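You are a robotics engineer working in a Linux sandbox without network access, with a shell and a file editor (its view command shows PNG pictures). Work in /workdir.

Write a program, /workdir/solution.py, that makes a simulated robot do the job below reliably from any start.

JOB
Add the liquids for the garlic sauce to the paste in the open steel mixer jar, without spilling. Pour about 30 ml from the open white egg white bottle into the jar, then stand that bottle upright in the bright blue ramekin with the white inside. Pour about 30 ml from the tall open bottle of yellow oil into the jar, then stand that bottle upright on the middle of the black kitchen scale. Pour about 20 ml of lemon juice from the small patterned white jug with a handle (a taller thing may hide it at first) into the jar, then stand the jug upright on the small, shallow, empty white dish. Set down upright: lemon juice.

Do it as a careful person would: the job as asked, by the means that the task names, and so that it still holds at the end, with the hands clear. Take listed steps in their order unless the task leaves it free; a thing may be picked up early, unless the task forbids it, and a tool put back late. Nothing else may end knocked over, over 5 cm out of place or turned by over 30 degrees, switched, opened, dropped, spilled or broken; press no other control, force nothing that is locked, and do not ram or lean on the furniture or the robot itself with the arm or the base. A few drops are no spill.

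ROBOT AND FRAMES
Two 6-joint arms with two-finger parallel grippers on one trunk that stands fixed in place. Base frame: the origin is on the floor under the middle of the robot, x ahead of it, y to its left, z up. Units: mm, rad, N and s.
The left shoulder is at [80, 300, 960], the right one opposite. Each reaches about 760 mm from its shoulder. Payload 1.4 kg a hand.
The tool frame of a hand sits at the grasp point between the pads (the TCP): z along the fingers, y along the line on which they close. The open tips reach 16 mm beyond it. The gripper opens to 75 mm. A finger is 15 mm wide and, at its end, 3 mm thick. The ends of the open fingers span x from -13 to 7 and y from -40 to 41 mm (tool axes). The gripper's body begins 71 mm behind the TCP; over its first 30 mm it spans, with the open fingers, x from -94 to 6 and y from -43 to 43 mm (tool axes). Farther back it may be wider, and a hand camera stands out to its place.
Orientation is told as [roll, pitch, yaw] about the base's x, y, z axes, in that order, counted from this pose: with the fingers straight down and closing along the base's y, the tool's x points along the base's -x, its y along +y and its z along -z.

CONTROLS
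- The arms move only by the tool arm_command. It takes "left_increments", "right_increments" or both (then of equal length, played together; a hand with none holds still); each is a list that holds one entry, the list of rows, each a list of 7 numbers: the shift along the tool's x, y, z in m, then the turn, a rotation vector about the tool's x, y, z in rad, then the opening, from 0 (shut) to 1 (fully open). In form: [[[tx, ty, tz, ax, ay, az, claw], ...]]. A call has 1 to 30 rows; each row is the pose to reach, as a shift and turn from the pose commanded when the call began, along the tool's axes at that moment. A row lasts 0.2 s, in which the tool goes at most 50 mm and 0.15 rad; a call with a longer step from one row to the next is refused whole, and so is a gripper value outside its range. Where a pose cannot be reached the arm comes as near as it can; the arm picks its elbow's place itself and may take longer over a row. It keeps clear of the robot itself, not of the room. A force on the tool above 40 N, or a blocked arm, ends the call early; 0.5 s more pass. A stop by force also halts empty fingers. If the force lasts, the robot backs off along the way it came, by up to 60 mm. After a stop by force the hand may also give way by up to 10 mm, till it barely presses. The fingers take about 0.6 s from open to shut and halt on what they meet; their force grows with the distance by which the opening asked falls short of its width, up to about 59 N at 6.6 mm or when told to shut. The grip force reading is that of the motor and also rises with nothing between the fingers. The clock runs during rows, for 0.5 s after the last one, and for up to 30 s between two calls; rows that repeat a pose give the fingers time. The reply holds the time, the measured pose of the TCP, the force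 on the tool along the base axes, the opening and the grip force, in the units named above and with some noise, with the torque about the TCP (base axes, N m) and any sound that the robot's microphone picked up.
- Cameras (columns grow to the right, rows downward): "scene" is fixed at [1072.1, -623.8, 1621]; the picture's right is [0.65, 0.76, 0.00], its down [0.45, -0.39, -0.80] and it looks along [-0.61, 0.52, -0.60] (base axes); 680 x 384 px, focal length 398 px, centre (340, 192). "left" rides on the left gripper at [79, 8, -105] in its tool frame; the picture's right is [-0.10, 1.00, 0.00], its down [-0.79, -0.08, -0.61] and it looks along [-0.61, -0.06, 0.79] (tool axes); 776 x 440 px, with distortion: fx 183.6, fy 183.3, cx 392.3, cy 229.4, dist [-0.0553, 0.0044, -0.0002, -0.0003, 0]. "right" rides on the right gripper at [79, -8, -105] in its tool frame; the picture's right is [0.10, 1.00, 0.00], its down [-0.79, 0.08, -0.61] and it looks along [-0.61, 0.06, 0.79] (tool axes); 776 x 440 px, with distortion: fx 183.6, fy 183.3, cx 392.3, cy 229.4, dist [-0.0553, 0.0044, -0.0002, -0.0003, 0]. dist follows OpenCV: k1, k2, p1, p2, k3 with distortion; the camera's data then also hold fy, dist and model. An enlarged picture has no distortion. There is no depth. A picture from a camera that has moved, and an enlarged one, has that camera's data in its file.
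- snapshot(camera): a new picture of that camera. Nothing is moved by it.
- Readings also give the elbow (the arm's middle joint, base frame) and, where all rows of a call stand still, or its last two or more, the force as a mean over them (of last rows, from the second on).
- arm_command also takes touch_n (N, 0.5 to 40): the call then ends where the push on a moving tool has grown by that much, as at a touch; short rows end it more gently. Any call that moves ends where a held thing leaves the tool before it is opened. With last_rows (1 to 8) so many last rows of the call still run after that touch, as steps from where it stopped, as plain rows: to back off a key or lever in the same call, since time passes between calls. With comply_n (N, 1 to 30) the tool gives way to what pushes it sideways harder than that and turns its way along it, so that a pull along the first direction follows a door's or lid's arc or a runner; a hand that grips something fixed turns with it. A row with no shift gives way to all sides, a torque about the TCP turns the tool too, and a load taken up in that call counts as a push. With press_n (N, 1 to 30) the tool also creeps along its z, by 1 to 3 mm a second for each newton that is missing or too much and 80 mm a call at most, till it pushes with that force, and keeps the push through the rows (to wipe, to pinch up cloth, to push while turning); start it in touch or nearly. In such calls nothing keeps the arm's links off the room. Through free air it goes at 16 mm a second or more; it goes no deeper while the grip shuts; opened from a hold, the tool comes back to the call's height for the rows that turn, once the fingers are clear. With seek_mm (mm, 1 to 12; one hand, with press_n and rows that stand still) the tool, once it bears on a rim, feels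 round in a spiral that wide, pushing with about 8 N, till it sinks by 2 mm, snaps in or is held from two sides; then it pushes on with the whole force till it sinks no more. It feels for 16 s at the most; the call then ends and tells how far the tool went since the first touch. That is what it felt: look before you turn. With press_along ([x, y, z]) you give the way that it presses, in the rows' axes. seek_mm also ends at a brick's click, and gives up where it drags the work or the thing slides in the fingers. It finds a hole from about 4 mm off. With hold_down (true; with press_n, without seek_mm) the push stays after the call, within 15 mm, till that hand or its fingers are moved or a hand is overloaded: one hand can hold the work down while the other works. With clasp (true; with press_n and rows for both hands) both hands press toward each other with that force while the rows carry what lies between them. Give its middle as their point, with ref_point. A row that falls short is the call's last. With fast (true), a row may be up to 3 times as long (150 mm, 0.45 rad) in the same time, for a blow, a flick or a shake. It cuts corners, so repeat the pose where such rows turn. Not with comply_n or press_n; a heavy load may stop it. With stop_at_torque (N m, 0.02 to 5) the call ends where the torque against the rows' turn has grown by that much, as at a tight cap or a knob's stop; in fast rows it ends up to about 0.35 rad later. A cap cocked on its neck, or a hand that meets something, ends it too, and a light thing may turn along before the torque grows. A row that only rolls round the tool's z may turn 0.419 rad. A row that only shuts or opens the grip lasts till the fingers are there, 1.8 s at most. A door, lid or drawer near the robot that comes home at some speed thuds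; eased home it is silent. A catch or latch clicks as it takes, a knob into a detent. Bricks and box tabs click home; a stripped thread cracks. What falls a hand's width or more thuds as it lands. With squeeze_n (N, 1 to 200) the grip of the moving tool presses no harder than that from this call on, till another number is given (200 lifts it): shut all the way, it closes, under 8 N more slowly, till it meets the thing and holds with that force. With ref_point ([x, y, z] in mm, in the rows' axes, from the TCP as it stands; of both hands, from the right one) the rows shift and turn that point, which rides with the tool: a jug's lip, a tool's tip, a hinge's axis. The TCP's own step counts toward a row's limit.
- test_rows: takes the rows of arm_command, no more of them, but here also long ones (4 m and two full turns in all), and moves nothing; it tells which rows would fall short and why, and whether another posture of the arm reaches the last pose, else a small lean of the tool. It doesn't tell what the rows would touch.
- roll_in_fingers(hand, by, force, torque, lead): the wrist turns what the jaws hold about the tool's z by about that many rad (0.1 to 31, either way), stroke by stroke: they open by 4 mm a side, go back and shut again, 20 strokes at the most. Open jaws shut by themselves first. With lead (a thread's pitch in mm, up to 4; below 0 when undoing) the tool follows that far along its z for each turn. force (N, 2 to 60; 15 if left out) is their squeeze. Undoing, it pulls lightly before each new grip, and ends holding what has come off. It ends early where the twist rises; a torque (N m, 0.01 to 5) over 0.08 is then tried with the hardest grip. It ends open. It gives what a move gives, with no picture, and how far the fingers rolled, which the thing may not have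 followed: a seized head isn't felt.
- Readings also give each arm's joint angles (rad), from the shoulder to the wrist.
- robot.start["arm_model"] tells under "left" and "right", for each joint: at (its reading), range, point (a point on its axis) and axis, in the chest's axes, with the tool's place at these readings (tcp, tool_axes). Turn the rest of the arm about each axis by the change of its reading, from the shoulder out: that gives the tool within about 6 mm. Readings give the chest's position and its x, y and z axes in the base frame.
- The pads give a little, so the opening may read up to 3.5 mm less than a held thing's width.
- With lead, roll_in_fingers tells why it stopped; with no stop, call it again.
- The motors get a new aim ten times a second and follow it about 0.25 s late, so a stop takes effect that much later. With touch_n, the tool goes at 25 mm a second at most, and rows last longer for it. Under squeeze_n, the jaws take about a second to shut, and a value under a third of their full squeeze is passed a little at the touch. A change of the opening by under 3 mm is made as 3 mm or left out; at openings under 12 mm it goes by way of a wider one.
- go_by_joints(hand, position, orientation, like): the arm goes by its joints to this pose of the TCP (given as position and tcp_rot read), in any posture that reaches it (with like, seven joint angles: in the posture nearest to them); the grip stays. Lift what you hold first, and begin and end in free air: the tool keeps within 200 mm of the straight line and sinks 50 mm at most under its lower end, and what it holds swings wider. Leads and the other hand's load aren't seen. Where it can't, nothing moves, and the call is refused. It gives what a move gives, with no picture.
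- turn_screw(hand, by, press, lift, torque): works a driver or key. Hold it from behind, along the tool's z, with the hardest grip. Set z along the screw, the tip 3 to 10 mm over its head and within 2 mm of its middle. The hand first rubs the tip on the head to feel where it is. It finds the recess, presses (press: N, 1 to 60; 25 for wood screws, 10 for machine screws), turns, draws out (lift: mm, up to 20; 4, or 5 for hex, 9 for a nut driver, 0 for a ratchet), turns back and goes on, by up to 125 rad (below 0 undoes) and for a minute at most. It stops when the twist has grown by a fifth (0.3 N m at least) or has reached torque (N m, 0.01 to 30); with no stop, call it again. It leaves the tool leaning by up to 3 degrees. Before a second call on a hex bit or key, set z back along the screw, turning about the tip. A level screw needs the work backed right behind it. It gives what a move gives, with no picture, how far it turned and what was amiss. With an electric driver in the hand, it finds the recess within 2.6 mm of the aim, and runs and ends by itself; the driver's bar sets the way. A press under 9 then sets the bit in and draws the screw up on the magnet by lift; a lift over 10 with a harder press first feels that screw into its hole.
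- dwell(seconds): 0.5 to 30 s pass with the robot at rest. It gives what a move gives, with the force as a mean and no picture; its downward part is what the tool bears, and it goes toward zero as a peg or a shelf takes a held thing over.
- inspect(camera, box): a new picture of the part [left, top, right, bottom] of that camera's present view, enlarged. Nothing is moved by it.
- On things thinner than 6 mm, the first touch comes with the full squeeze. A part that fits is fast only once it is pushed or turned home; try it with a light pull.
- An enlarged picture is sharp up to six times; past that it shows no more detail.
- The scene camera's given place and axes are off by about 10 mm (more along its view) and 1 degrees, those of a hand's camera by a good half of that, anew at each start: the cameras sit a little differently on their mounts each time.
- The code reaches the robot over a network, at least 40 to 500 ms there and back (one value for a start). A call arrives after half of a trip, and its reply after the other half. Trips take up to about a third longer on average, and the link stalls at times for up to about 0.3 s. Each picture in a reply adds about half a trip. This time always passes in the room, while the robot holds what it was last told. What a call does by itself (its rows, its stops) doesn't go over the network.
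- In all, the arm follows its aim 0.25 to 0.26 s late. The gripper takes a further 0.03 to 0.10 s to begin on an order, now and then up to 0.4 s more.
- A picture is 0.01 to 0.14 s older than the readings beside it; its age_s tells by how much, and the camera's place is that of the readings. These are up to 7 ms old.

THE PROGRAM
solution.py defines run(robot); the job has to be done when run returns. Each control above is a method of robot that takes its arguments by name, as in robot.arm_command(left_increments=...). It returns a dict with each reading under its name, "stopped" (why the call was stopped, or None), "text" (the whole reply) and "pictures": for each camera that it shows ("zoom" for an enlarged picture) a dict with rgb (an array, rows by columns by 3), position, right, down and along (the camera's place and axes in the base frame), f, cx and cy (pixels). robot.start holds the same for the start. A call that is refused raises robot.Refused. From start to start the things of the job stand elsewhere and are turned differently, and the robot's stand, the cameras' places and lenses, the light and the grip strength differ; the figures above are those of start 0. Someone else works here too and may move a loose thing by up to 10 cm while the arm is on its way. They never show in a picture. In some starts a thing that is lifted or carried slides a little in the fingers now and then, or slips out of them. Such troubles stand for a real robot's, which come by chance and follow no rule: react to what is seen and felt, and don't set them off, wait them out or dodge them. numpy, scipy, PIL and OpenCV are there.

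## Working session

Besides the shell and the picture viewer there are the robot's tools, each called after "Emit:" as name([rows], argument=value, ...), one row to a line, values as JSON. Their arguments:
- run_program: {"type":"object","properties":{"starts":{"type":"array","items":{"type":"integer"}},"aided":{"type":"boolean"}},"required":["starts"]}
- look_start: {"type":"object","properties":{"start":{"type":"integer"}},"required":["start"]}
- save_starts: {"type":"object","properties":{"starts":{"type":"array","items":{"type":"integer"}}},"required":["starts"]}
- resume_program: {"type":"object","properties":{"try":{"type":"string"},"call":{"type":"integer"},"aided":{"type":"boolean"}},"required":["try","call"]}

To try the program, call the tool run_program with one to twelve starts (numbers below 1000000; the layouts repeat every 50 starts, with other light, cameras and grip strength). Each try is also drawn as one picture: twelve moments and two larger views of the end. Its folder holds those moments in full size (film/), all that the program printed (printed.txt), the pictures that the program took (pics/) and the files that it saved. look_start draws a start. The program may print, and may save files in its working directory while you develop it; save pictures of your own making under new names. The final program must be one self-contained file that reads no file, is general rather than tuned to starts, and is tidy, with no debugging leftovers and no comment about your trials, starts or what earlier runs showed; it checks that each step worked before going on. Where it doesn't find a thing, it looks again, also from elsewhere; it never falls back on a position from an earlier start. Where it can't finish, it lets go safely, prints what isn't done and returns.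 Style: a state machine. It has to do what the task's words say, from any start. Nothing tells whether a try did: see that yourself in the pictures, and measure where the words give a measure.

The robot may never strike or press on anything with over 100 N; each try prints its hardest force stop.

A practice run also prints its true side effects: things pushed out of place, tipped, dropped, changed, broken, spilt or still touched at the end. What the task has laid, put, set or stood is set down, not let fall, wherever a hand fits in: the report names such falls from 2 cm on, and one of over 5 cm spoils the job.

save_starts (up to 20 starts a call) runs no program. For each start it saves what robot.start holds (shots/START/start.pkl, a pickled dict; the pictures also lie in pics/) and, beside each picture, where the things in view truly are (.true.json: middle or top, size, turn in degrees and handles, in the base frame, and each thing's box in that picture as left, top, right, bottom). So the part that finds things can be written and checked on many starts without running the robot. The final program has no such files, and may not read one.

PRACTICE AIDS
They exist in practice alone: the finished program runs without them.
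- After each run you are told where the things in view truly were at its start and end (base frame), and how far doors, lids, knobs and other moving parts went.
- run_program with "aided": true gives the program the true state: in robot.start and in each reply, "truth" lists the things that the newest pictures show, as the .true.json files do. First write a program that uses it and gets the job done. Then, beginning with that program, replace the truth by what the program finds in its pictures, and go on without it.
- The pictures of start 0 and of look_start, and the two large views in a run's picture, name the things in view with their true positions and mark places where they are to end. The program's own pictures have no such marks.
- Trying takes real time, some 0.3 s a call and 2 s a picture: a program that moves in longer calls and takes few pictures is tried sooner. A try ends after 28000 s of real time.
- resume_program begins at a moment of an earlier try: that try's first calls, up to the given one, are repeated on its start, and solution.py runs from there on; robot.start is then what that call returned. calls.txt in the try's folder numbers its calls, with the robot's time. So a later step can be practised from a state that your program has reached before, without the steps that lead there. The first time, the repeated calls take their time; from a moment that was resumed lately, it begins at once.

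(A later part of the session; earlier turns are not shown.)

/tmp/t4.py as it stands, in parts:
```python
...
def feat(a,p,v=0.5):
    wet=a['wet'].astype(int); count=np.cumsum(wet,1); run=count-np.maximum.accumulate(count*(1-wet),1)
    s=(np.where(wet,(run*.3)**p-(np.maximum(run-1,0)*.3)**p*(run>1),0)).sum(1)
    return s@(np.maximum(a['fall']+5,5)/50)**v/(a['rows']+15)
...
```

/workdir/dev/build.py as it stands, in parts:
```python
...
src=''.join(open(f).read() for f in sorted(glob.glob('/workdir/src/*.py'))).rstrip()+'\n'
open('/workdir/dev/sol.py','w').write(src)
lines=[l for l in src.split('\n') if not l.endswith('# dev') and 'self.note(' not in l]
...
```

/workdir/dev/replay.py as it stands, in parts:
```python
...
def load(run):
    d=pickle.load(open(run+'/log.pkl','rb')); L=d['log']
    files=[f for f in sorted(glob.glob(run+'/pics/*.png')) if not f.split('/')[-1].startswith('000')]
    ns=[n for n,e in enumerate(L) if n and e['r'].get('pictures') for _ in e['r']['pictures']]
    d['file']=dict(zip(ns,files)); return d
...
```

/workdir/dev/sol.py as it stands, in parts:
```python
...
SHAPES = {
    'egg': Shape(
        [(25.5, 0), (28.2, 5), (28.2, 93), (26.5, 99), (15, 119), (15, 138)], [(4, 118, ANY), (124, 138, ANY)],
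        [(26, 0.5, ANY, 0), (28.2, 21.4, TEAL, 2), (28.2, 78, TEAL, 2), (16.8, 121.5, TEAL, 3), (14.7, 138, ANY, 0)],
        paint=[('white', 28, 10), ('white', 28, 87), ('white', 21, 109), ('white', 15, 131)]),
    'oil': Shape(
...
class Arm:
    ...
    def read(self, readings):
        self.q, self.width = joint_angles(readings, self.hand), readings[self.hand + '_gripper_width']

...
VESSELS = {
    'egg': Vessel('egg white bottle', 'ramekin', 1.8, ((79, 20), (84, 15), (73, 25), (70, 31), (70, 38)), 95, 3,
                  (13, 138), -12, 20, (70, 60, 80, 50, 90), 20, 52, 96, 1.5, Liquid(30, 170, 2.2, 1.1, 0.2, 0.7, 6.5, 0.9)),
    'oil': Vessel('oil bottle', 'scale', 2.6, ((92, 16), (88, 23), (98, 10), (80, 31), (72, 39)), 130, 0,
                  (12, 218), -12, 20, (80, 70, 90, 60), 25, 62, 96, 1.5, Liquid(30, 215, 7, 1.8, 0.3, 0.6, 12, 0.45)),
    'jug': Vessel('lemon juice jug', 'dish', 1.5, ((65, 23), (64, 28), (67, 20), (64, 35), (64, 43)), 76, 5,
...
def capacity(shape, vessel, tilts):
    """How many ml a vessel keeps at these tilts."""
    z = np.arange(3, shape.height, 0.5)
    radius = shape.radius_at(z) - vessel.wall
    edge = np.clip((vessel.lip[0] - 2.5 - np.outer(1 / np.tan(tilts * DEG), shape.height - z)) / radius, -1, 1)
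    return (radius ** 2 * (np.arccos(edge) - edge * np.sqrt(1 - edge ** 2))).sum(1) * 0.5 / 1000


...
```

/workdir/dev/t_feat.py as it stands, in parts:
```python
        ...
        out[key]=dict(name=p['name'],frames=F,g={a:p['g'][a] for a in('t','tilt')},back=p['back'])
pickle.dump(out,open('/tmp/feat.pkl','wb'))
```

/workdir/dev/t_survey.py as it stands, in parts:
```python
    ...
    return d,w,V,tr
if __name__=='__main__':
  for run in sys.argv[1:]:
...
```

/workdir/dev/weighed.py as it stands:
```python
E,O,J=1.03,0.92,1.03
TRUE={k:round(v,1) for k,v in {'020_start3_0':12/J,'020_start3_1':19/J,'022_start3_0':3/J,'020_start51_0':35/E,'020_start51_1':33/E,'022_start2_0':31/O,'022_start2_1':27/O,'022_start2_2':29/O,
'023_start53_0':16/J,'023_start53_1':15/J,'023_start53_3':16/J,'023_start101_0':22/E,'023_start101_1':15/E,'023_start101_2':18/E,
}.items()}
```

```bash
cd /workdir/dev; cat > t_fitdose.py <<'E'
import sys; sys.path.insert(0,'/workdir/dev')
from util import *
from weighed import TRUE
from scipy.optimize import minimize
from scipy.special import gammaln
D=pickle.load(open('/tmp/feat.pkl','rb'))
def meas(a): return np.sqrt(a['wet'].sum(1)*.3).sum()/(a['rows']+15)
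def run(P,x,true=None,trace=None):
    k=P['name']; T=np.arange(100,30,-.25); C=capacity(SHAPES[k],VESSELS[k],T)*x['slope']; F=P['frames']
    if 'y' not in F[0]:
        for a in F: a['y']=meas(a)
    i0=max(next(i for i,a in enumerate(F) if a['y']>0.07 and a['tilt']>{'egg':65,'oil':80,'jug':58}[k])-5,1); F=F[i0-1:]
    on=np.interp(-F[min(5,len(F)-1)]['tilt'],-T,C)
    fill,sp,sc=np.ix_(on+np.linspace(-25,45,100)*(0.6 if k=='jug' else 1.3 if k=='oil' else 1),np.linspace(-2,2,5),np.linspace(-2,2,7))
    b=-0.5*(sp**2+sc**2)+0*fill; b=b-np.log(np.exp(b).sum()); sp=np.exp(x['ssp']*sp); sc=np.exp(x['ssc']*sc)*x['shown']
    poured=0*fill*sp; t=F[0]['t']; H=[(t,F[0]['tilt'])]
    def until(t1):
        nonlocal t,poured
        ts=np.linspace(t,t1,2+int((t1-t)/0.1))
        for tilt in np.interp(ts[1:]-x['delay'],*np.array(H).T):
            over=np.maximum(fill-poured-np.interp(-tilt,-T,C),0); fl=np.minimum(sp*(over/x['head'])**x['power'],4*over); poured=poured+fl*(ts[1]-ts[0])
        t=t1; return fl
    for f in F[1:]:
        H+=[(f['began']+0.25,H[-1][1]),(f['t']-0.2,f['tilt'])]; q=until(f['t']+min(0.4*f['pause'],0.6)-f['age'])
        noticed=0.02+(0.98-x['miss'])*(1-np.exp(-q/x['q0']))
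        if f['y']<0.015: b=b+np.log(1-noticed)
        else:
            e=np.log(f['y']/(sc*(q+x['eps'])**x['gamma']))/x['sigma']; b=b+np.log(noticed)-3*np.log1p(e**2/5)-np.log(x['sigma'])-0.97
    B=P['back']
    if B: H+=[(B['began']+0.25,H[-1][1]),(B['t']-0.2,B['tilt'])]; until(B['t']+1)
    else: until(t+1)
    w=np.exp(b-b.max()); m=(w*poured).sum()/w.sum(); sd=math.sqrt((w*poured**2).sum()/w.sum()-m*m)
    if true is not None: b=b-0.5*((poured-true)/1.5)**2
    return np.log(np.exp(b-b.max()).sum())+b.max(),m,sd
X0={'egg':dict(slope=.89,head=8,power=2.5,delay=.2,shown=.35,gamma=.6,sigma=.5,miss=.1,q0=.3,eps=.15,ssp=.3,ssc=.2),
    'jug':dict(slope=.95,head=5,power=2.5,delay=.25,shown=.5,gamma=.6,sigma=.5,miss=.1,q0=.3,eps=.15,ssp=.3,ssc=.25),
    'oil':dict(slope=1,head=7,power=1.8,delay=.3,shown=.25,gamma=.6,sigma=.5,miss=.03,q0=.3,eps=.15,ssp=.3,ssc=.2)}
def report(name,x):
    print(name,{k:round(v,2) for k,v in x.items()}); tot=0
    for key,P in D.items():
        if P['name']==name: l,m,sd=run(P,x,TRUE.get(key)); tot+=l; print(f'   {key} {TRUE.get(key)} {m:.1f}+-{sd:.1f}',end=';')
    print('\n   ll',round(tot,1),flush=True)
if __name__=='__main__':
    for name in sys.argv[1].split(','):
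        x0=X0[name]; free=sys.argv[2].split(','); report(name,x0)
        def xs(z): return {**x0,**{k:x0[k]*math.exp(v) for k,v in zip(free,z)}}
        def cost(z): return -sum(run(P,xs(z),TRUE.get(key))[0] for key,P in D.items() if P['name']==name)+0.5*sum((v/(0.08 if k=='slope' else 0.6))**2 for k,v in zip(free,z))
        r=minimize(cost,np.zeros(len(free)),method='L-BFGS-B',options=dict(maxiter=25,eps=1e-3)); report(name,xs(r.x))
E
(python3 t_fitdose.py egg,oil slope,head,power,delay,shown,gamma,sigma,miss,q0,eps > /tmp/f1.log &  python3 t_fitdose.py jug slope,head,power,delay,shown,gamma,sigma,miss,q0,eps > /tmp/f2.log; wait); cat /tmp/f1.log /tmp/f2.log
```

```text
egg {'slope': 0.89, 'head': 8, 'power': 2.5, 'delay': 0.2, 'shown': 0.35, 'gamma': 0.6, 'sigma': 0.5, 'miss': 0.1, 'q0': 0.3, 'eps': 0.15, 'ssp': 0.3, 'ssc': 0.2}
   020_start51_0 34.0 31.6+-2.9;   020_start51_1 32.0 30.3+-3.2;   021_start10_0 None 33.2+-3.5;   021_start2_0 None 30.3+-5.8;   021_start28_0 None 20.5+-2.7;   022_start100_0 None 19.0+-2.6;   023_start101_0 21.4 24.5+-2.4;   023_start101_1 14.6 22.5+-2.1;   023_start101_2 17.5 22.4+-2.1;   023_start5_0 None 22.9+-2.1;
   ll -226.8
egg {'slope': 0.9, 'head': 13.84, 'power': 1.95, 'delay': 0.19, 'shown': 0.37, 'gamma': 1.12, 'sigma': 0.39, 'miss': 0.07, 'q0': 0.77, 'eps': 0.09, 'ssp': 0.3, 'ssc': 0.2}
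   020_start51_0 34.0 28.4+-2.6;   020_start51_1 32.0 28.8+-2.9;   021_start10_0 None 30.7+-3.5;   021_start2_0 None 22.2+-2.3;   021_start28_0 None 19.6+-2.4;   022_start100_0 None 17.4+-2.5;   023_start101_0 21.4 25.8+-2.5;   023_start101_1 14.6 19.0+-2.2;   023_start101_2 17.5 20.2+-2.0;   023_start5_0 None 22.6+-2.3;
   ll -197.2
oil {'slope': 1, 'head': 7, 'power': 1.8, 'delay': 0.3, 'shown': 0.25, 'gamma': 0.6, 'sigma': 0.5, 'miss': 0.03, 'q0': 0.3, 'eps': 0.15, 'ssp': 0.3, 'ssc': 0.2}
   021_start10_1 None 35.7+-8.6;   021_start28_1 None 40.7+-8.7;   022_start2_0 33.7 32.3+-3.3;   022_start2_1 29.3 28.8+-2.0;   022_start2_2 31.5 26.8+-1.9;   023_start5_1 None 29.2+-3.1;
   ll -147.2
oil {'slope': 1.07, 'head': 10.16, 'power': 1.25, 'delay': 0.54, 'shown': 0.2, 'gamma': 0.68, 'sigma': 0.43, 'miss': 0.02, 'q0': 0.25, 'eps': 0.13, 'ssp': 0.3, 'ssc': 0.2}
   021_start10_1 None 41.6+-8.8;   021_start28_1 None 41.2+-8.8;   022_start2_0 33.7 37.6+-3.9;   022_start2_1 29.3 31.6+-3.2;   022_start2_2 31.5 26.4+-2.5;   023_start5_1 None 36.1+-4.7;
   ll -126.0
jug {'slope': 0.95, 'head': 5, 'power': 2.5, 'delay': 0.25, 'shown': 0.5, 'gamma': 0.6, 'sigma': 0.5, 'miss': 0.1, 'q0': 0.3, 'eps': 0.15, 'ssp': 0.3, 'ssc': 0.25}
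   020_start3_0 11.7 16.4+-2.1;   020_start3_1 18.4 18.9+-2.3;   021_start10_2 None 43.0+-3.2;   021_start28_2 None 42.8+-2.7;   022_start3_0 2.9 1.8+-0.9;   023_start5_2 None 18.3+-1.5;   023_start53_0 15.5 18.9+-1.6;   023_start53_1 14.6 17.7+-1.4;   023_start53_3 15.5 17.8+-1.2;
   ll -216.7
jug {'slope': 0.89, 'head': 5.85, 'power': 1.81, 'delay': 0.23, 'shown': 0.44, 'gamma': 0.44, 'sigma': 0.52, 'miss': 0.06, 'q0': 0.32, 'eps': 0.13, 'ssp': 0.3, 'ssc': 0.25}
   020_start3_0 11.7 14.9+-2.6;   020_start3_1 18.4 17.1+-2.6;   021_start10_2 None 39.6+-3.1;   021_start28_2 None 40.3+-2.9;   022_start3_0 2.9 1.5+-0.8;   023_start5_2 None 17.6+-1.9;   023_start53_0 15.5 17.7+-1.8;   023_start53_1 14.6 15.8+-1.5;   023_start53_3 15.5 16.7+-1.4;
   ll -206.2
```

```bash
cd /workdir/dev; python3 - <<'E'
s=open('t_fitdose.py').read()
s=s.replace("over=np.maximum(fill-poured-np.interp(-tilt,-T,C),0); fl=np.minimum(sp*(over/x['head'])**x['power'],4*over); poured",
"raw=fill-poured-np.interp(-tilt,-T,C); over=np.maximum(raw,0); fl=np.minimum((over/x['head'])**x['power'],4*over)+x['drip']*np.clip((raw+sp)/2,0,1)*np.exp(-poured/x['first']); poured")
s=s.replace("b=-0.5*(sp**2+sc**2)+0*fill","b=-0.5*(0*sp**2+sc**2)+0*fill").replace("sp=np.exp(x['ssp']*sp)","sp=x['early']*(sp+2)/4")
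s=s.replace("""X0={'egg':dict(slope=.89,head=8,power=2.5,delay=.2,shown=.35,gamma=.6,sigma=.5,miss=.1,q0=.3,eps=.15,ssp=.3,ssc=.2),
    'jug':dict(slope=.95,head=5,power=2.5,delay=.25,shown=.5,gamma=.6,sigma=.5,miss=.1,q0=.3,eps=.15,ssp=.3,ssc=.25),""",
"""X0={'egg':dict(slope=.89,head=3,power=1.2,delay=.2,shown=.4,gamma=.7,sigma=.45,miss=.07,q0=.4,eps=.1,early=10,drip=.4,first=4,ssc=.2),
    'jug':dict(slope=.92,head=2.5,power=1.5,delay=.25,shown=.45,gamma=.5,sigma=.5,miss=.07,q0=.3,eps=.1,early=6,drip=.5,first=4,ssc=.25),""")
open('t_fitdose2.py','w').write(s)
s=open('t_fitdose.py').read()
s=s.replace("sp*(over/x['head'])**x['power']","(over/(sp*x['head']))**x['power']")
open('t_fitdose3.py','w').write(s)
E
F=slope,head,power,delay,shown,gamma,sigma,miss,q0,eps
(python3 t_fitdose2.py egg,jug $F,early,drip,first > /tmp/f1.log &  python3 t_fitdose3.py egg,jug $F,ssp > /tmp/f2.log; wait); cat /tmp/f1.log /tmp/f2.log
```

```text
egg {'slope': 0.89, 'head': 3, 'power': 1.2, 'delay': 0.2, 'shown': 0.4, 'gamma': 0.7, 'sigma': 0.45, 'miss': 0.07, 'q0': 0.4, 'eps': 0.1, 'early': 10, 'drip': 0.4, 'first': 4, 'ssc': 0.2}
   020_start51_0 34.0 29.4+-3.2;   020_start51_1 32.0 30.1+-3.1;   021_start10_0 None 31.1+-3.9;   021_start2_0 None 24.4+-5.1;   021_start28_0 None 19.3+-2.4;   022_start100_0 None 17.1+-2.2;   023_start101_0 21.4 24.5+-2.0;   023_start101_1 14.6 14.1+-1.1;   023_start101_2 17.5 18.5+-1.7;   023_start5_0 None 22.1+-2.2;
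   ll -204.0
egg {'slope': 0.94, 'head': 4.53, 'power': 1.03, 'delay': 0.2, 'shown': 0.37, 'gamma': 1.08, 'sigma': 0.35, 'miss': 0.05, 'q0': 0.82, 'eps': 0.05, 'early': 10.18, 'drip': 0.57, 'first': 6.54, 'ssc': 0.2}
   020_start51_0 34.0 29.1+-2.7;   020_start51_1 32.0 29.5+-2.7;   021_start10_0 None 30.7+-3.4;   021_start2_0 None 21.8+-2.6;   021_start28_0 None 19.6+-2.1;   022_start100_0 None 17.2+-1.8;   023_start101_0 21.4 25.6+-2.3;   023_start101_1 14.6 14.7+-1.1;   023_start101_2 17.5 19.4+-1.1;   023_start5_0 None 23.3+-1.7;
   ll -183.8
jug {'slope': 0.92, 'head': 2.5, 'power': 1.5, 'delay': 0.25, 'shown': 0.45, 'gamma': 0.5, 'sigma': 0.5, 'miss': 0.07, 'q0': 0.3, 'eps': 0.1, 'early': 6, 'drip': 0.5, 'first': 4, 'ssc': 0.25}
   020_start3_0 11.7 14.9+-2.6;   020_start3_1 18.4 17.7+-2.6;   021_start10_2 None 40.6+-3.3;   021_start28_2 None 40.7+-2.7;   022_start3_0 2.9 1.7+-1.0;   023_start5_2 None 17.3+-1.7;   023_start53_0 15.5 17.2+-2.0;   023_start53_1 14.6 14.4+-1.9;   023_start53_3 15.5 16.4+-1.4;
   ll -209.5
jug {'slope': 0.9, 'head': 2.86, 'power': 1.2, 'delay': 0.23, 'shown': 0.44, 'gamma': 0.39, 'sigma': 0.52, 'miss': 0.05, 'q0': 0.34, 'eps': 0.08, 'early': 3.94, 'drip': 0.44, 'first': 4.61, 'ssc': 0.25}
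   020_start3_0 11.7 15.0+-2.6;   020_start3_1 18.4 17.1+-2.5;   021_start10_2 None 39.4+-2.9;   021_start28_2 None 40.2+-2.8;   022_start3_0 2.9 1.7+-0.8;   023_start5_2 None 17.4+-1.9;   023_start53_0 15.5 17.4+-1.9;   023_start53_1 14.6 15.0+-1.6;   023_start53_3 15.5 16.3+-1.4;
   ll -205.5
egg {'slope': 0.89, 'head': 8, 'power': 2.5, 'delay': 0.2, 'shown': 0.35, 'gamma': 0.6, 'sigma': 0.5, 'miss': 0.1, 'q0': 0.3, 'eps': 0.15, 'ssp': 0.3, 'ssc': 0.2}
   020_start51_0 34.0 30.9+-3.3;   020_start51_1 32.0 30.0+-3.4;   021_start10_0 None 33.3+-3.6;   021_start2_0 None 29.8+-5.9;   021_start28_0 None 20.3+-3.0;   022_start100_0 None 19.3+-2.4;   023_start101_0 21.4 24.7+-2.4;   023_start101_1 14.6 20.9+-3.0;   023_start101_2 17.5 21.1+-2.8;   023_start5_0 None 23.2+-2.4;
   ll -222.0
egg {'slope': 0.9, 'head': 10.97, 'power': 2.19, 'delay': 0.18, 'shown': 0.36, 'gamma': 0.98, 'sigma': 0.36, 'miss': 0.06, 'q0': 0.77, 'eps': 0.06, 'ssp': 0.83, 'ssc': 0.2}
   020_start51_0 34.0 28.8+-3.4;   020_start51_1 32.0 29.7+-3.0;   021_start10_0 None 31.7+-3.0;   021_start2_0 None 23.1+-1.6;   021_start28_0 None 20.3+-2.3;   022_start100_0 None 19.8+-0.5;   023_start101_0 21.4 26.0+-2.1;   023_start101_1 14.6 16.1+-2.8;   023_start101_2 17.5 18.6+-2.9;   023_start5_0 None 24.1+-1.9;
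   ll -187.7
jug {'slope': 0.95, 'head': 5, 'power': 2.5, 'delay': 0.25, 'shown': 0.5, 'gamma': 0.6, 'sigma': 0.5, 'miss': 0.1, 'q0': 0.3, 'eps': 0.15, 'ssp': 0.3, 'ssc': 0.25}
   020_start3_0 11.7 16.1+-2.3;   020_start3_1 18.4 18.5+-2.4;   021_start10_2 None 42.7+-3.3;   021_start28_2 None 42.7+-2.7;   022_start3_0 2.9 1.7+-1.0;   023_start5_2 None 18.4+-1.6;   023_start53_0 15.5 18.7+-1.7;   023_start53_1 14.6 17.4+-1.6;   023_start53_3 15.5 17.8+-1.2;
   ll -215.8
jug {'slope': 0.9, 'head': 5.72, 'power': 1.73, 'delay': 0.23, 'shown': 0.44, 'gamma': 0.44, 'sigma': 0.52, 'miss': 0.06, 'q0': 0.33, 'eps': 0.13, 'ssp': 0.25, 'ssc': 0.25}
   020_start3_0 11.7 14.9+-2.7;   020_start3_1 18.4 17.1+-2.7;   021_start10_2 None 39.6+-3.2;   021_start28_2 None 40.3+-2.9;   022_start3_0 2.9 1.5+-0.8;   023_start5_2 None 17.7+-1.9;   023_start53_0 15.5 17.7+-1.9;   023_start53_1 14.6 15.7+-1.6;   023_start53_3 15.5 16.8+-1.4;
   ll -206.2
```

```bash
cd /workdir; ls; wc -l src/*.py
```

```text
cache
dev
pics
runs
shots
solution.py
src
src_ctx5
start0
  158 src/10_geometry.py
  140 src/20_shapes.py
   35 src/25_robot_shape.py
  240 src/30_vision.py
   92 src/35_search.py
  192 src/40_world.py
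  163 src/50_rig.py
  286 src/60_plan.py
  160 src/70_pour.py
  459 src/80_job.py
 1925 total
```

```bash
cd /workdir; cat src/10_geometry.py src/20_shapes.py src/25_robot_shape.py
```

```text
import itertools
import math
from dataclasses import dataclass

import cv2
import numpy as np
from scipy.ndimage import median_filter
from scipy.optimize import least_squares
from scipy.spatial import cKDTree
from scipy.spatial.transform import Rotation

# ---------------------------------------------------------------- geometry (mm, rad)

X, Y, Z = np.eye(3)
DEG = math.pi / 180
COUNTER = 900.0


def unit(v):
    return v / np.maximum(np.linalg.norm(v, axis=-1, keepdims=True), 1e-9)


def rot(axis, angle):
    """Rotation matrices about one axis, for any array of angles."""
    cross = np.cross(np.eye(3), axis)
    angle = np.asarray(angle, float)[..., None, None]
    return np.eye(3) + np.sin(angle) * cross + (1 - np.cos(angle)) * (cross @ cross)


def turn(vector):
    return Rotation.from_rotvec(vector).as_matrix()


def turn_of(matrix):
    return Rotation.from_matrix(matrix).as_rotvec()


def pose(R=np.eye(3), p=(0, 0, 0)):
    R, p = np.asarray(R, float), np.asarray(p, float)
    T = np.zeros(np.broadcast_shapes(R.shape[:-2], p.shape[:-1]) + (4, 4))
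    T[..., :3, :3], T[..., :3, 3], T[..., 3, 3] = R, p, 1
    return T


def shift(*p):
    return pose(p=p if len(p) == 3 else p[0])


def inv(T):
    back = np.swapaxes(T[..., :3, :3], -1, -2)
    return pose(back, -(back @ T[..., :3, 3:])[..., 0])


def apply(T, points):
    points = np.asarray(points, float)
    return points @ np.swapaxes(T[..., :3, :3], -1, -2) + (T[..., None, :3, 3] if points.ndim > 1 else T[..., :3, 3])


def nudged(T, delta):
    """T shifted by delta[:3] and turned about its origin by delta[3:], both in base axes."""
    return pose(turn(delta[..., 3:]) @ T[..., :3, :3], T[..., :3, 3] + delta[..., :3])


def difference(A, B):
    """The delta that nudges B onto A."""
    return np.concatenate([A[..., :3, 3] - B[..., :3, 3], turn_of(A[..., :3, :3] @ np.swapaxes(B[..., :3, :3], -1, -2))], -1)


def between(A, B, count=12):
    return nudged(A, np.linspace(0, 1, count)[:, None] * difference(B, A))


def polar(radius, angle, z=0.0):
    return np.stack(np.broadcast_arrays(radius * np.cos(angle), radius * np.sin(angle), z), -1)


def azimuth(v):
    return np.arctan2(v[..., 1], v[..., 0])


def wrap(angle):
    return (angle + math.pi) % (2 * math.pi) - math.pi


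def lean(T):
    """The angle between a frame's z and the vertical."""
    return math.acos(np.clip(T[2, 2], -1, 1))


def heading(bearing, dip, roll=0.0):
    """Tool axes with the fingers pointing along a bearing, dipped below level, and the camera underneath."""
    return rot(Z, bearing) @ rot(Y, math.pi / 2 + np.asarray(dip)) @ rot(Z, roll)


def along(line, step):
    """Evenly spaced points on a polyline, and its direction at each."""
    line = np.asarray(line, float)
    run = np.r_[0, np.cumsum(np.linalg.norm(np.diff(line, axis=0), axis=1))]
    count = max(1, round(run[-1] / step))
    at = (np.arange(count) + 0.5) * run[-1] / count
    points = np.stack([np.interp(at, run, column) for column in line.T], -1)
    return points, unit(np.diff(line, axis=0))[np.searchsorted(run, at) - 1]


# ---------------------------------------------------------------- arm kinematics

SIDE = {'left': 1.0, 'right': -1.0}
UPPER_ARM, FOREARM, FOREARM_BEND, WRIST = 264.0, 252.2, 0.2402, 74.0
STRAIGHTEST = math.cos(0.23)
WRIST_TO_TCP = np.array([44.0, 0.0, 166.4])
JOINT_RANGE = np.array([[-2.583, 3.019], [-1.536, 2.059], [0.035, 3.054],
                        [-1.536, 1.536], [0.035, 3.107], [-2.059, 2.059]])


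def arm_base(hand):
    return np.array([60.0, 300.0 * SIDE[hand], 960.0])


def chain(hand, q):
    """Tool poses and the places of shoulder, elbow, forearm end and wrist for arrays of joint angles."""
    q, side = np.asarray(q, float), SIDE[hand]
    bearing = -side * q[..., 0]
    pitch = q[..., 1] + q[..., 2] + q[..., 3]
    links = [arm_base(hand) + polar(20.0, bearing)]
    for length, angle in (UPPER_ARM, q[..., 1]), (FOREARM, q[..., 1] + q[..., 2] - FOREARM_BEND), (WRIST, pitch):
        links.append(links[-1] + length * polar(np.sin(angle), bearing, np.cos(angle)))
    R = rot(Z, bearing) @ rot(Y, pitch) @ rot(X, side * (math.pi / 2 - q[..., 4])) @ rot(Z, -side * q[..., 5])
    return pose(R, links[-1] + R @ WRIST_TO_TCP), np.stack(links, -2)


def forward(hand, q):
    return chain(hand, q)[0]


def room_in_range(q):
    return np.minimum(q - JOINT_RANGE[:, 0], JOINT_RANGE[:, 1] - q).min(-1)


def inverse(hand, T):
    """Joint angles for arrays of tool poses, and the angle left to the nearest limit (below 0: out of reach)."""
    side, R = SIDE[hand], T[..., :3, :3]
    wrist = T[..., :3, 3] - R @ WRIST_TO_TCP - arm_base(hand)
    bearing = azimuth(wrist)
    M = rot(Z, -bearing) @ R
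    pitch = (np.arctan2(M[..., 0, 2], M[..., 2, 2]) + 0.8) % (2 * math.pi) - 0.8
    out = np.hypot(wrist[..., 0], wrist[..., 1]) - 20 - WRIST * np.sin(pitch)
    up = wrist[..., 2] - WRIST * np.cos(pitch)
    stretch = (out ** 2 + up ** 2 - UPPER_ARM ** 2 - FOREARM ** 2) / (2 * UPPER_ARM * FOREARM)
    bend = np.arccos(np.clip(stretch, -1, STRAIGHTEST))
    shoulder = np.arctan2(out, up) - np.arctan2(FOREARM * np.sin(bend), UPPER_ARM + FOREARM * np.cos(bend))
    elbow = bend + FOREARM_BEND
    q = np.stack([-side * bearing, shoulder, elbow, pitch - shoulder - elbow,
                  math.pi / 2 + side * np.arcsin(np.clip(M[..., 1, 2], -1, 1)),
                  -side * np.arctan2(M[..., 1, 0], M[..., 1, 1])], -1)
    off_singular = np.minimum(bend - 0.25 - 4 * np.maximum(stretch - STRAIGHTEST, 0), np.hypot(wrist[..., 0], wrist[..., 1]) / 300 - 0.25)
    return q, np.minimum(room_in_range(q), off_singular)


# ---------------------------------------------------------------- shapes of the things

# A cue is the change of (lightness, redness, yellowness) across an edge, or on a line against both its sides.
ANY, DARKER, LIGHTER, WHITER = (0, 0, 0), (-1, 0, 0), (1, 0, 0), (0.3, 0.3, 0.9)
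BLUER, TEAL, YELLOW, BROWN = (-0.3, -0.3, -0.9), (-0.5, -1.0, -0.5), (0, 0.5, 1.0), (-0.7, 0.7, 0.4)


def circle(radius, z, step=9.0):
    return polar(radius, np.linspace(0, 2 * math.pi, max(8, round(2 * math.pi * radius / step)), endpoint=False), z)


def block(*spans, step=14.0):
    """Points on the faces of a box."""
    grid = np.stack(np.meshgrid(*[np.linspace(a, b, 2 + int((b - a) / step)) for a, b in spans]), -1).reshape(-1, 3)
    return grid[np.any((grid == grid.min(0)) | (grid == grid.max(0)), axis=1)]


class Shape:
    """The outline of a thing in its own frame, z up from the middle of its foot.

    wall:    (radius, z) from foot to top, for a round thing
    outline: (lowest z, highest z, cue) of the stretches of the wall that show as a silhouette
    rings:   (radius, z, cue, width); width 0 is an edge, its cue holding on the side of the thing's middle
    wires:   (polyline, cue, width) fixed in the thing; an edge's cue holds on its left, seen from above
    tubes:   (polyline, radius, cue), such as a handle
    paint:   (colour, radius, z) of surfaces that face a camera
    body:    points on the surface, for a thing that is not round
    """

    def __init__(self, wall, outline=(), rings=(), wires=(), tubes=(), paint=(), body=None):
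        self.wall = np.array(wall, float)
        self.outline, self.rings, self.wires, self.tubes, self.paint = outline, rings, wires, tubes, paint
        self.radius, self.height = self.wall.max(0)
        self.round, self.turnable = body is None, len(wires) + len(tubes) > 0
        if self.round:
            body = np.vstack([circle(r, z) for r, z in [self.wall[0], *along(self.wall, 9)[0], self.wall[-1]]])
        self.span = np.abs(body[:, :2]).max()
        self.parts = [body] + [(along(line, 7)[0][:, None] + radius * np.r_[np.eye(3), -np.eye(3)]).reshape(-1, 3)
                               for line, radius, _ in tubes]

    def radius_at(self, z):
        return np.interp(z, self.wall[:, 1], self.wall[:, 0])

    def hides(self, points, eye, margin=-0.8):
        """Whether the lines from these points to the eye pass through the body."""
        ray = unit(eye - points)
        level = np.maximum(np.hypot(ray[:, 0], ray[:, 1]), 0.2)
        nearest = -(points[:, :2] * ray[:, :2]).sum(1) / level ** 2
        run = nearest[:, None] + np.linspace(-1, 1, 13) * self.radius / level[:, None]
        run = np.clip(run, 2.0, np.linalg.norm(eye - points, axis=1)[:, None])
        x, y, z = np.moveaxis(points[:, None] + run[..., None] * ray[:, None], -1, 0)
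        return ((z > -margin) & (z < self.height + margin) & (np.hypot(x, y) < self.radius_at(z) + margin)).any(1)

    def round_edges(self, eye, step):
        bearing = azimuth(eye)
        wall, slope = along(self.wall, step)
        for low, high, cue in self.outline:
            keep = (wall[:, 1] > low) & (wall[:, 1] < high) & (slope[:, 1] > 0.3)
            (r, z), (dr, dz) = wall[keep].T, slope[keep].T
            cosine = (r + dr / dz * (eye[2] - z)) / max(math.hypot(*eye[:2]), 1.0)
            r, z, dr, dz, cosine = (a[np.abs(cosine) < 0.95] for a in (r, z, dr, dz, cosine))
            for angle in bearing + np.arccos(cosine), bearing - np.arccos(cosine):
                yield polar(r, angle, z), polar(dr, angle, dz), polar(-dz, angle, dr), cue, 0
        for r, z, cue, width in self.rings:
            angle = bearing + np.linspace(0, 2 * math.pi, max(12, round(2 * math.pi * r / step)), endpoint=False)
            points = polar(r, angle, z)
            inward = polar(-0.2, angle, 1.0 if z < self.height / 2 else -1.0) if z < self.height - 4 else polar(-1.0, angle)
            yield points, polar(1.0, angle + math.pi / 2), inward, cue, width

    def turned_edges(self, eye, step):
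        for line, cue, width in self.wires:
            points, direction = along(line, step)
            yield points, direction, np.cross(Z, direction), cue, width
        for line, radius, cue in self.tubes:
            points, direction = along(line, step)
            aside = unit(np.cross(direction, eye - points))
            for sign in 1, -1:
                yield points + sign * radius * aside, direction, -sign * aside, cue, 0

    def edges(self, eye, step, round_part=True, turned_part=True):
        """Rows of [point, direction, inward direction, cue, width] for the edges that an eye there sees."""
        parts = [*(self.round_edges(eye, step) if round_part else ()),
                 *(self.turned_edges(eye, step) if turned_part else ())]
        rows = np.vstack([np.c_[p, d, i, np.tile([*cue, width], (len(p), 1))] for p, d, i, cue, width in parts])
        return rows[~self.hides(rows[:, :3], eye)]


def rounded_rectangle(half_x, half_y, corner, z):
    angle = np.linspace(0, math.pi / 2, 5)
    arcs = [polar(corner, angle + k * math.pi / 2, z) + [sx * (half_x - corner), sy * (half_y - corner), 0]
            for k, (sx, sy) in enumerate([(1, 1), (-1, 1), (-1, -1), (1, -1)])]
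    return np.vstack(arcs + [arcs[0][:1]])


def upright_curve(points):
    return [(x, 0, z) for x, z in points]


def spout(radius):
    angle = np.linspace(-0.5, 0.5, 9)
    return polar(radius + 7.0 * np.exp(-(angle / 0.36) ** 2), angle, 79.5)


# The jug's spout points along its x, the jar's handle too; the scale's display lies toward its -x.
SHAPES = {
    'egg': Shape(
        [(25.5, 0), (28.2, 5), (28.2, 93), (26.5, 99), (15, 119), (15, 138)], [(4, 118, ANY), (124, 138, ANY)],
        [(26, 0.5, ANY, 0), (28.2, 21.4, TEAL, 2), (28.2, 78, TEAL, 2), (16.8, 121.5, TEAL, 3), (14.7, 138, ANY, 0)],
        paint=[('white', 28, 10), ('white', 28, 87), ('white', 21, 109), ('white', 15, 131)]),
    'oil': Shape(
        [(28, 0), (30.8, 6), (30.8, 138), (13.5, 192), (13.5, 218)], [(4, 190, ANY)],
        [(28.5, 0.5, ANY, 0), (31, 44.6, BROWN, 2.5), (31, 110, BROWN, 2.5), (15.2, 201, YELLOW, 3)],
        paint=[('yellow', 30.8, 20), ('yellow', 30.8, 33)]),
    'jug': Shape(
        [(22, 0), (23, 3), (28.7, 22), (29.8, 29), (28.8, 38), (24.9, 55), (23.7, 64), (24.4, 80)], [(2, 70, ANY)],
        [(22.2, 0.5, ANY, 0), (23.5, 79.5, LIGHTER, 2.5)], [(spout(23.5), LIGHTER, 2.5)],
        [(upright_curve([(-28, 66.5), (-38, 69.5), (-50, 65), (-57.5, 54), (-56, 44), (-48, 33), (-38, 23), (-32, 21)]), 4.1, ANY)],
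        [('white', 27, 16), ('white', 28, 40), ('white', 23.5, 64)]),
    'jar': Shape(
        [(52.8, 0), (52.8, 18), (55.3, 19), (55.3, 42), (57.5, 45), (59.7, 60), (70, 165), (80, 168), (80, 171)],
        [(1, 41, DARKER), (46, 160, ANY)],
        [(53, 0, DARKER, 0), (56, 42.6, LIGHTER, 0), (80, 169, ANY, 0), (71.5, 171, ANY, 0)],
        tubes=[(upright_curve([(100, 60), (103, 158)]), 9.0, DARKER), (upright_curve([(78, 156), (96, 156)]), 8.0, DARKER)],
        paint=[('black', 53.5, 10), ('black', 56, 30)]),
    'ramekin': Shape(
        [(42.2, 0), (43.5, 38), (45, 40), (45, 44), (42.7, 46)], [(1, 44, BLUER)],
        [(42, 0, BLUER, 0), (42.7, 46, WHITER, 0)],
        paint=[('blue', 42.5, 10), ('blue', 43.5, 34)]),
    'dish': Shape(
        [(30, 0), (32, 3), (42, 10), (46.5, 20), (47.3, 25), (46, 26)], [(8, 25, ANY)],
        [(47.3, 25, ANY, 0), (42.3, 10.3, ANY, 0)],
        paint=[('white', 0, 10), ('white', 18, 12), ('white', -25, 12)]),
    'scale': Shape(
        [(1, 0), (1, 17)],
        wires=[(rounded_rectangle(110, 85, 18, 17), DARKER, 0),
               (rounded_rectangle(12.7, 30.5, 1, 18) - 85.3 * X, LIGHTER, 0)],
        paint=[('black', r, 18) for r in (-60, -30, 0, 40, 70)], body=block((-110, 110), (-85, 85), (17, 19))),
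}


# ---------------------------------------------------------------- shape of the robot

FULL_OPENING = 75.0
# Along a finger: tool z, how far its back reaches in x, and its thickness.
FINGER = np.array([(16, -8, 3), (4, -19, 4.8), (-8, -30, 7.2), (-20, -42, 11.8), (-33, -55, 17), (-46, -85, 22), (-58, -94, 24)], float)


def hand_parts(hand, opening, step=18):
    """Points on the convex parts of a hand, in its tool frame: two fingers, palm, motor and camera."""
    sections = FINGER if step > 12 else np.vstack([FINGER, along(FINGER, step)[0]])
    fingers = [np.array([(x, side * (opening / 2 + y), z) for z, back, thick in sections for y in (0, thick)
                         for x in np.linspace(7, back, 2 + int((7 - back) / step))]) for side in (1, -1)]
    palm = block((-95, 7), (-43, 43), (-87, -62), step=step)
    motor = polar(30.0, np.arange(10)[:, None] * math.pi / 5, np.linspace(-90, -190, 5)).reshape(-1, 3) - 44 * X
    camera = np.vstack([block((74, 103), (-11, 11), (-135, -106)), [(x, 0, -122) for x in range(-10, 75, 14)]])
    return [*fingers, palm, motor, camera + 9 * SIDE[hand] * Y]


def finger_outline(opening):
    """The edges of both fingers that their own camera sees against the room."""
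    wires = []
    for side in 1, -1:
        inner = [(back, side * (opening / 2 + 0.03 * (16 - z)), z) for z, back, _ in FINGER[3::-1]]
        outer = [(7, side * (opening / 2 + thick), z) for z, _, thick in FINGER[:6]]
        wires.append((np.array(inner + [(7, side * opening / 2, 16)] + outer) - [0.5, 0, 4.5], ANY, 0))
    return Shape([(0, 0), (0, 1)], wires=wires)


def link_parts(links):
    """Points round the upper arm, the forearm and the wrist."""
    ball = unit(block((-1, 1), (-1, 1), (-1, 1), step=2))
    return [(np.linspace(a, b, count)[:, None] + radius * ball).reshape(-1, 3)
            for a, b, radius, count in zip(links, links[1:], (45, 40, 36), (9, 9, 3))]
```

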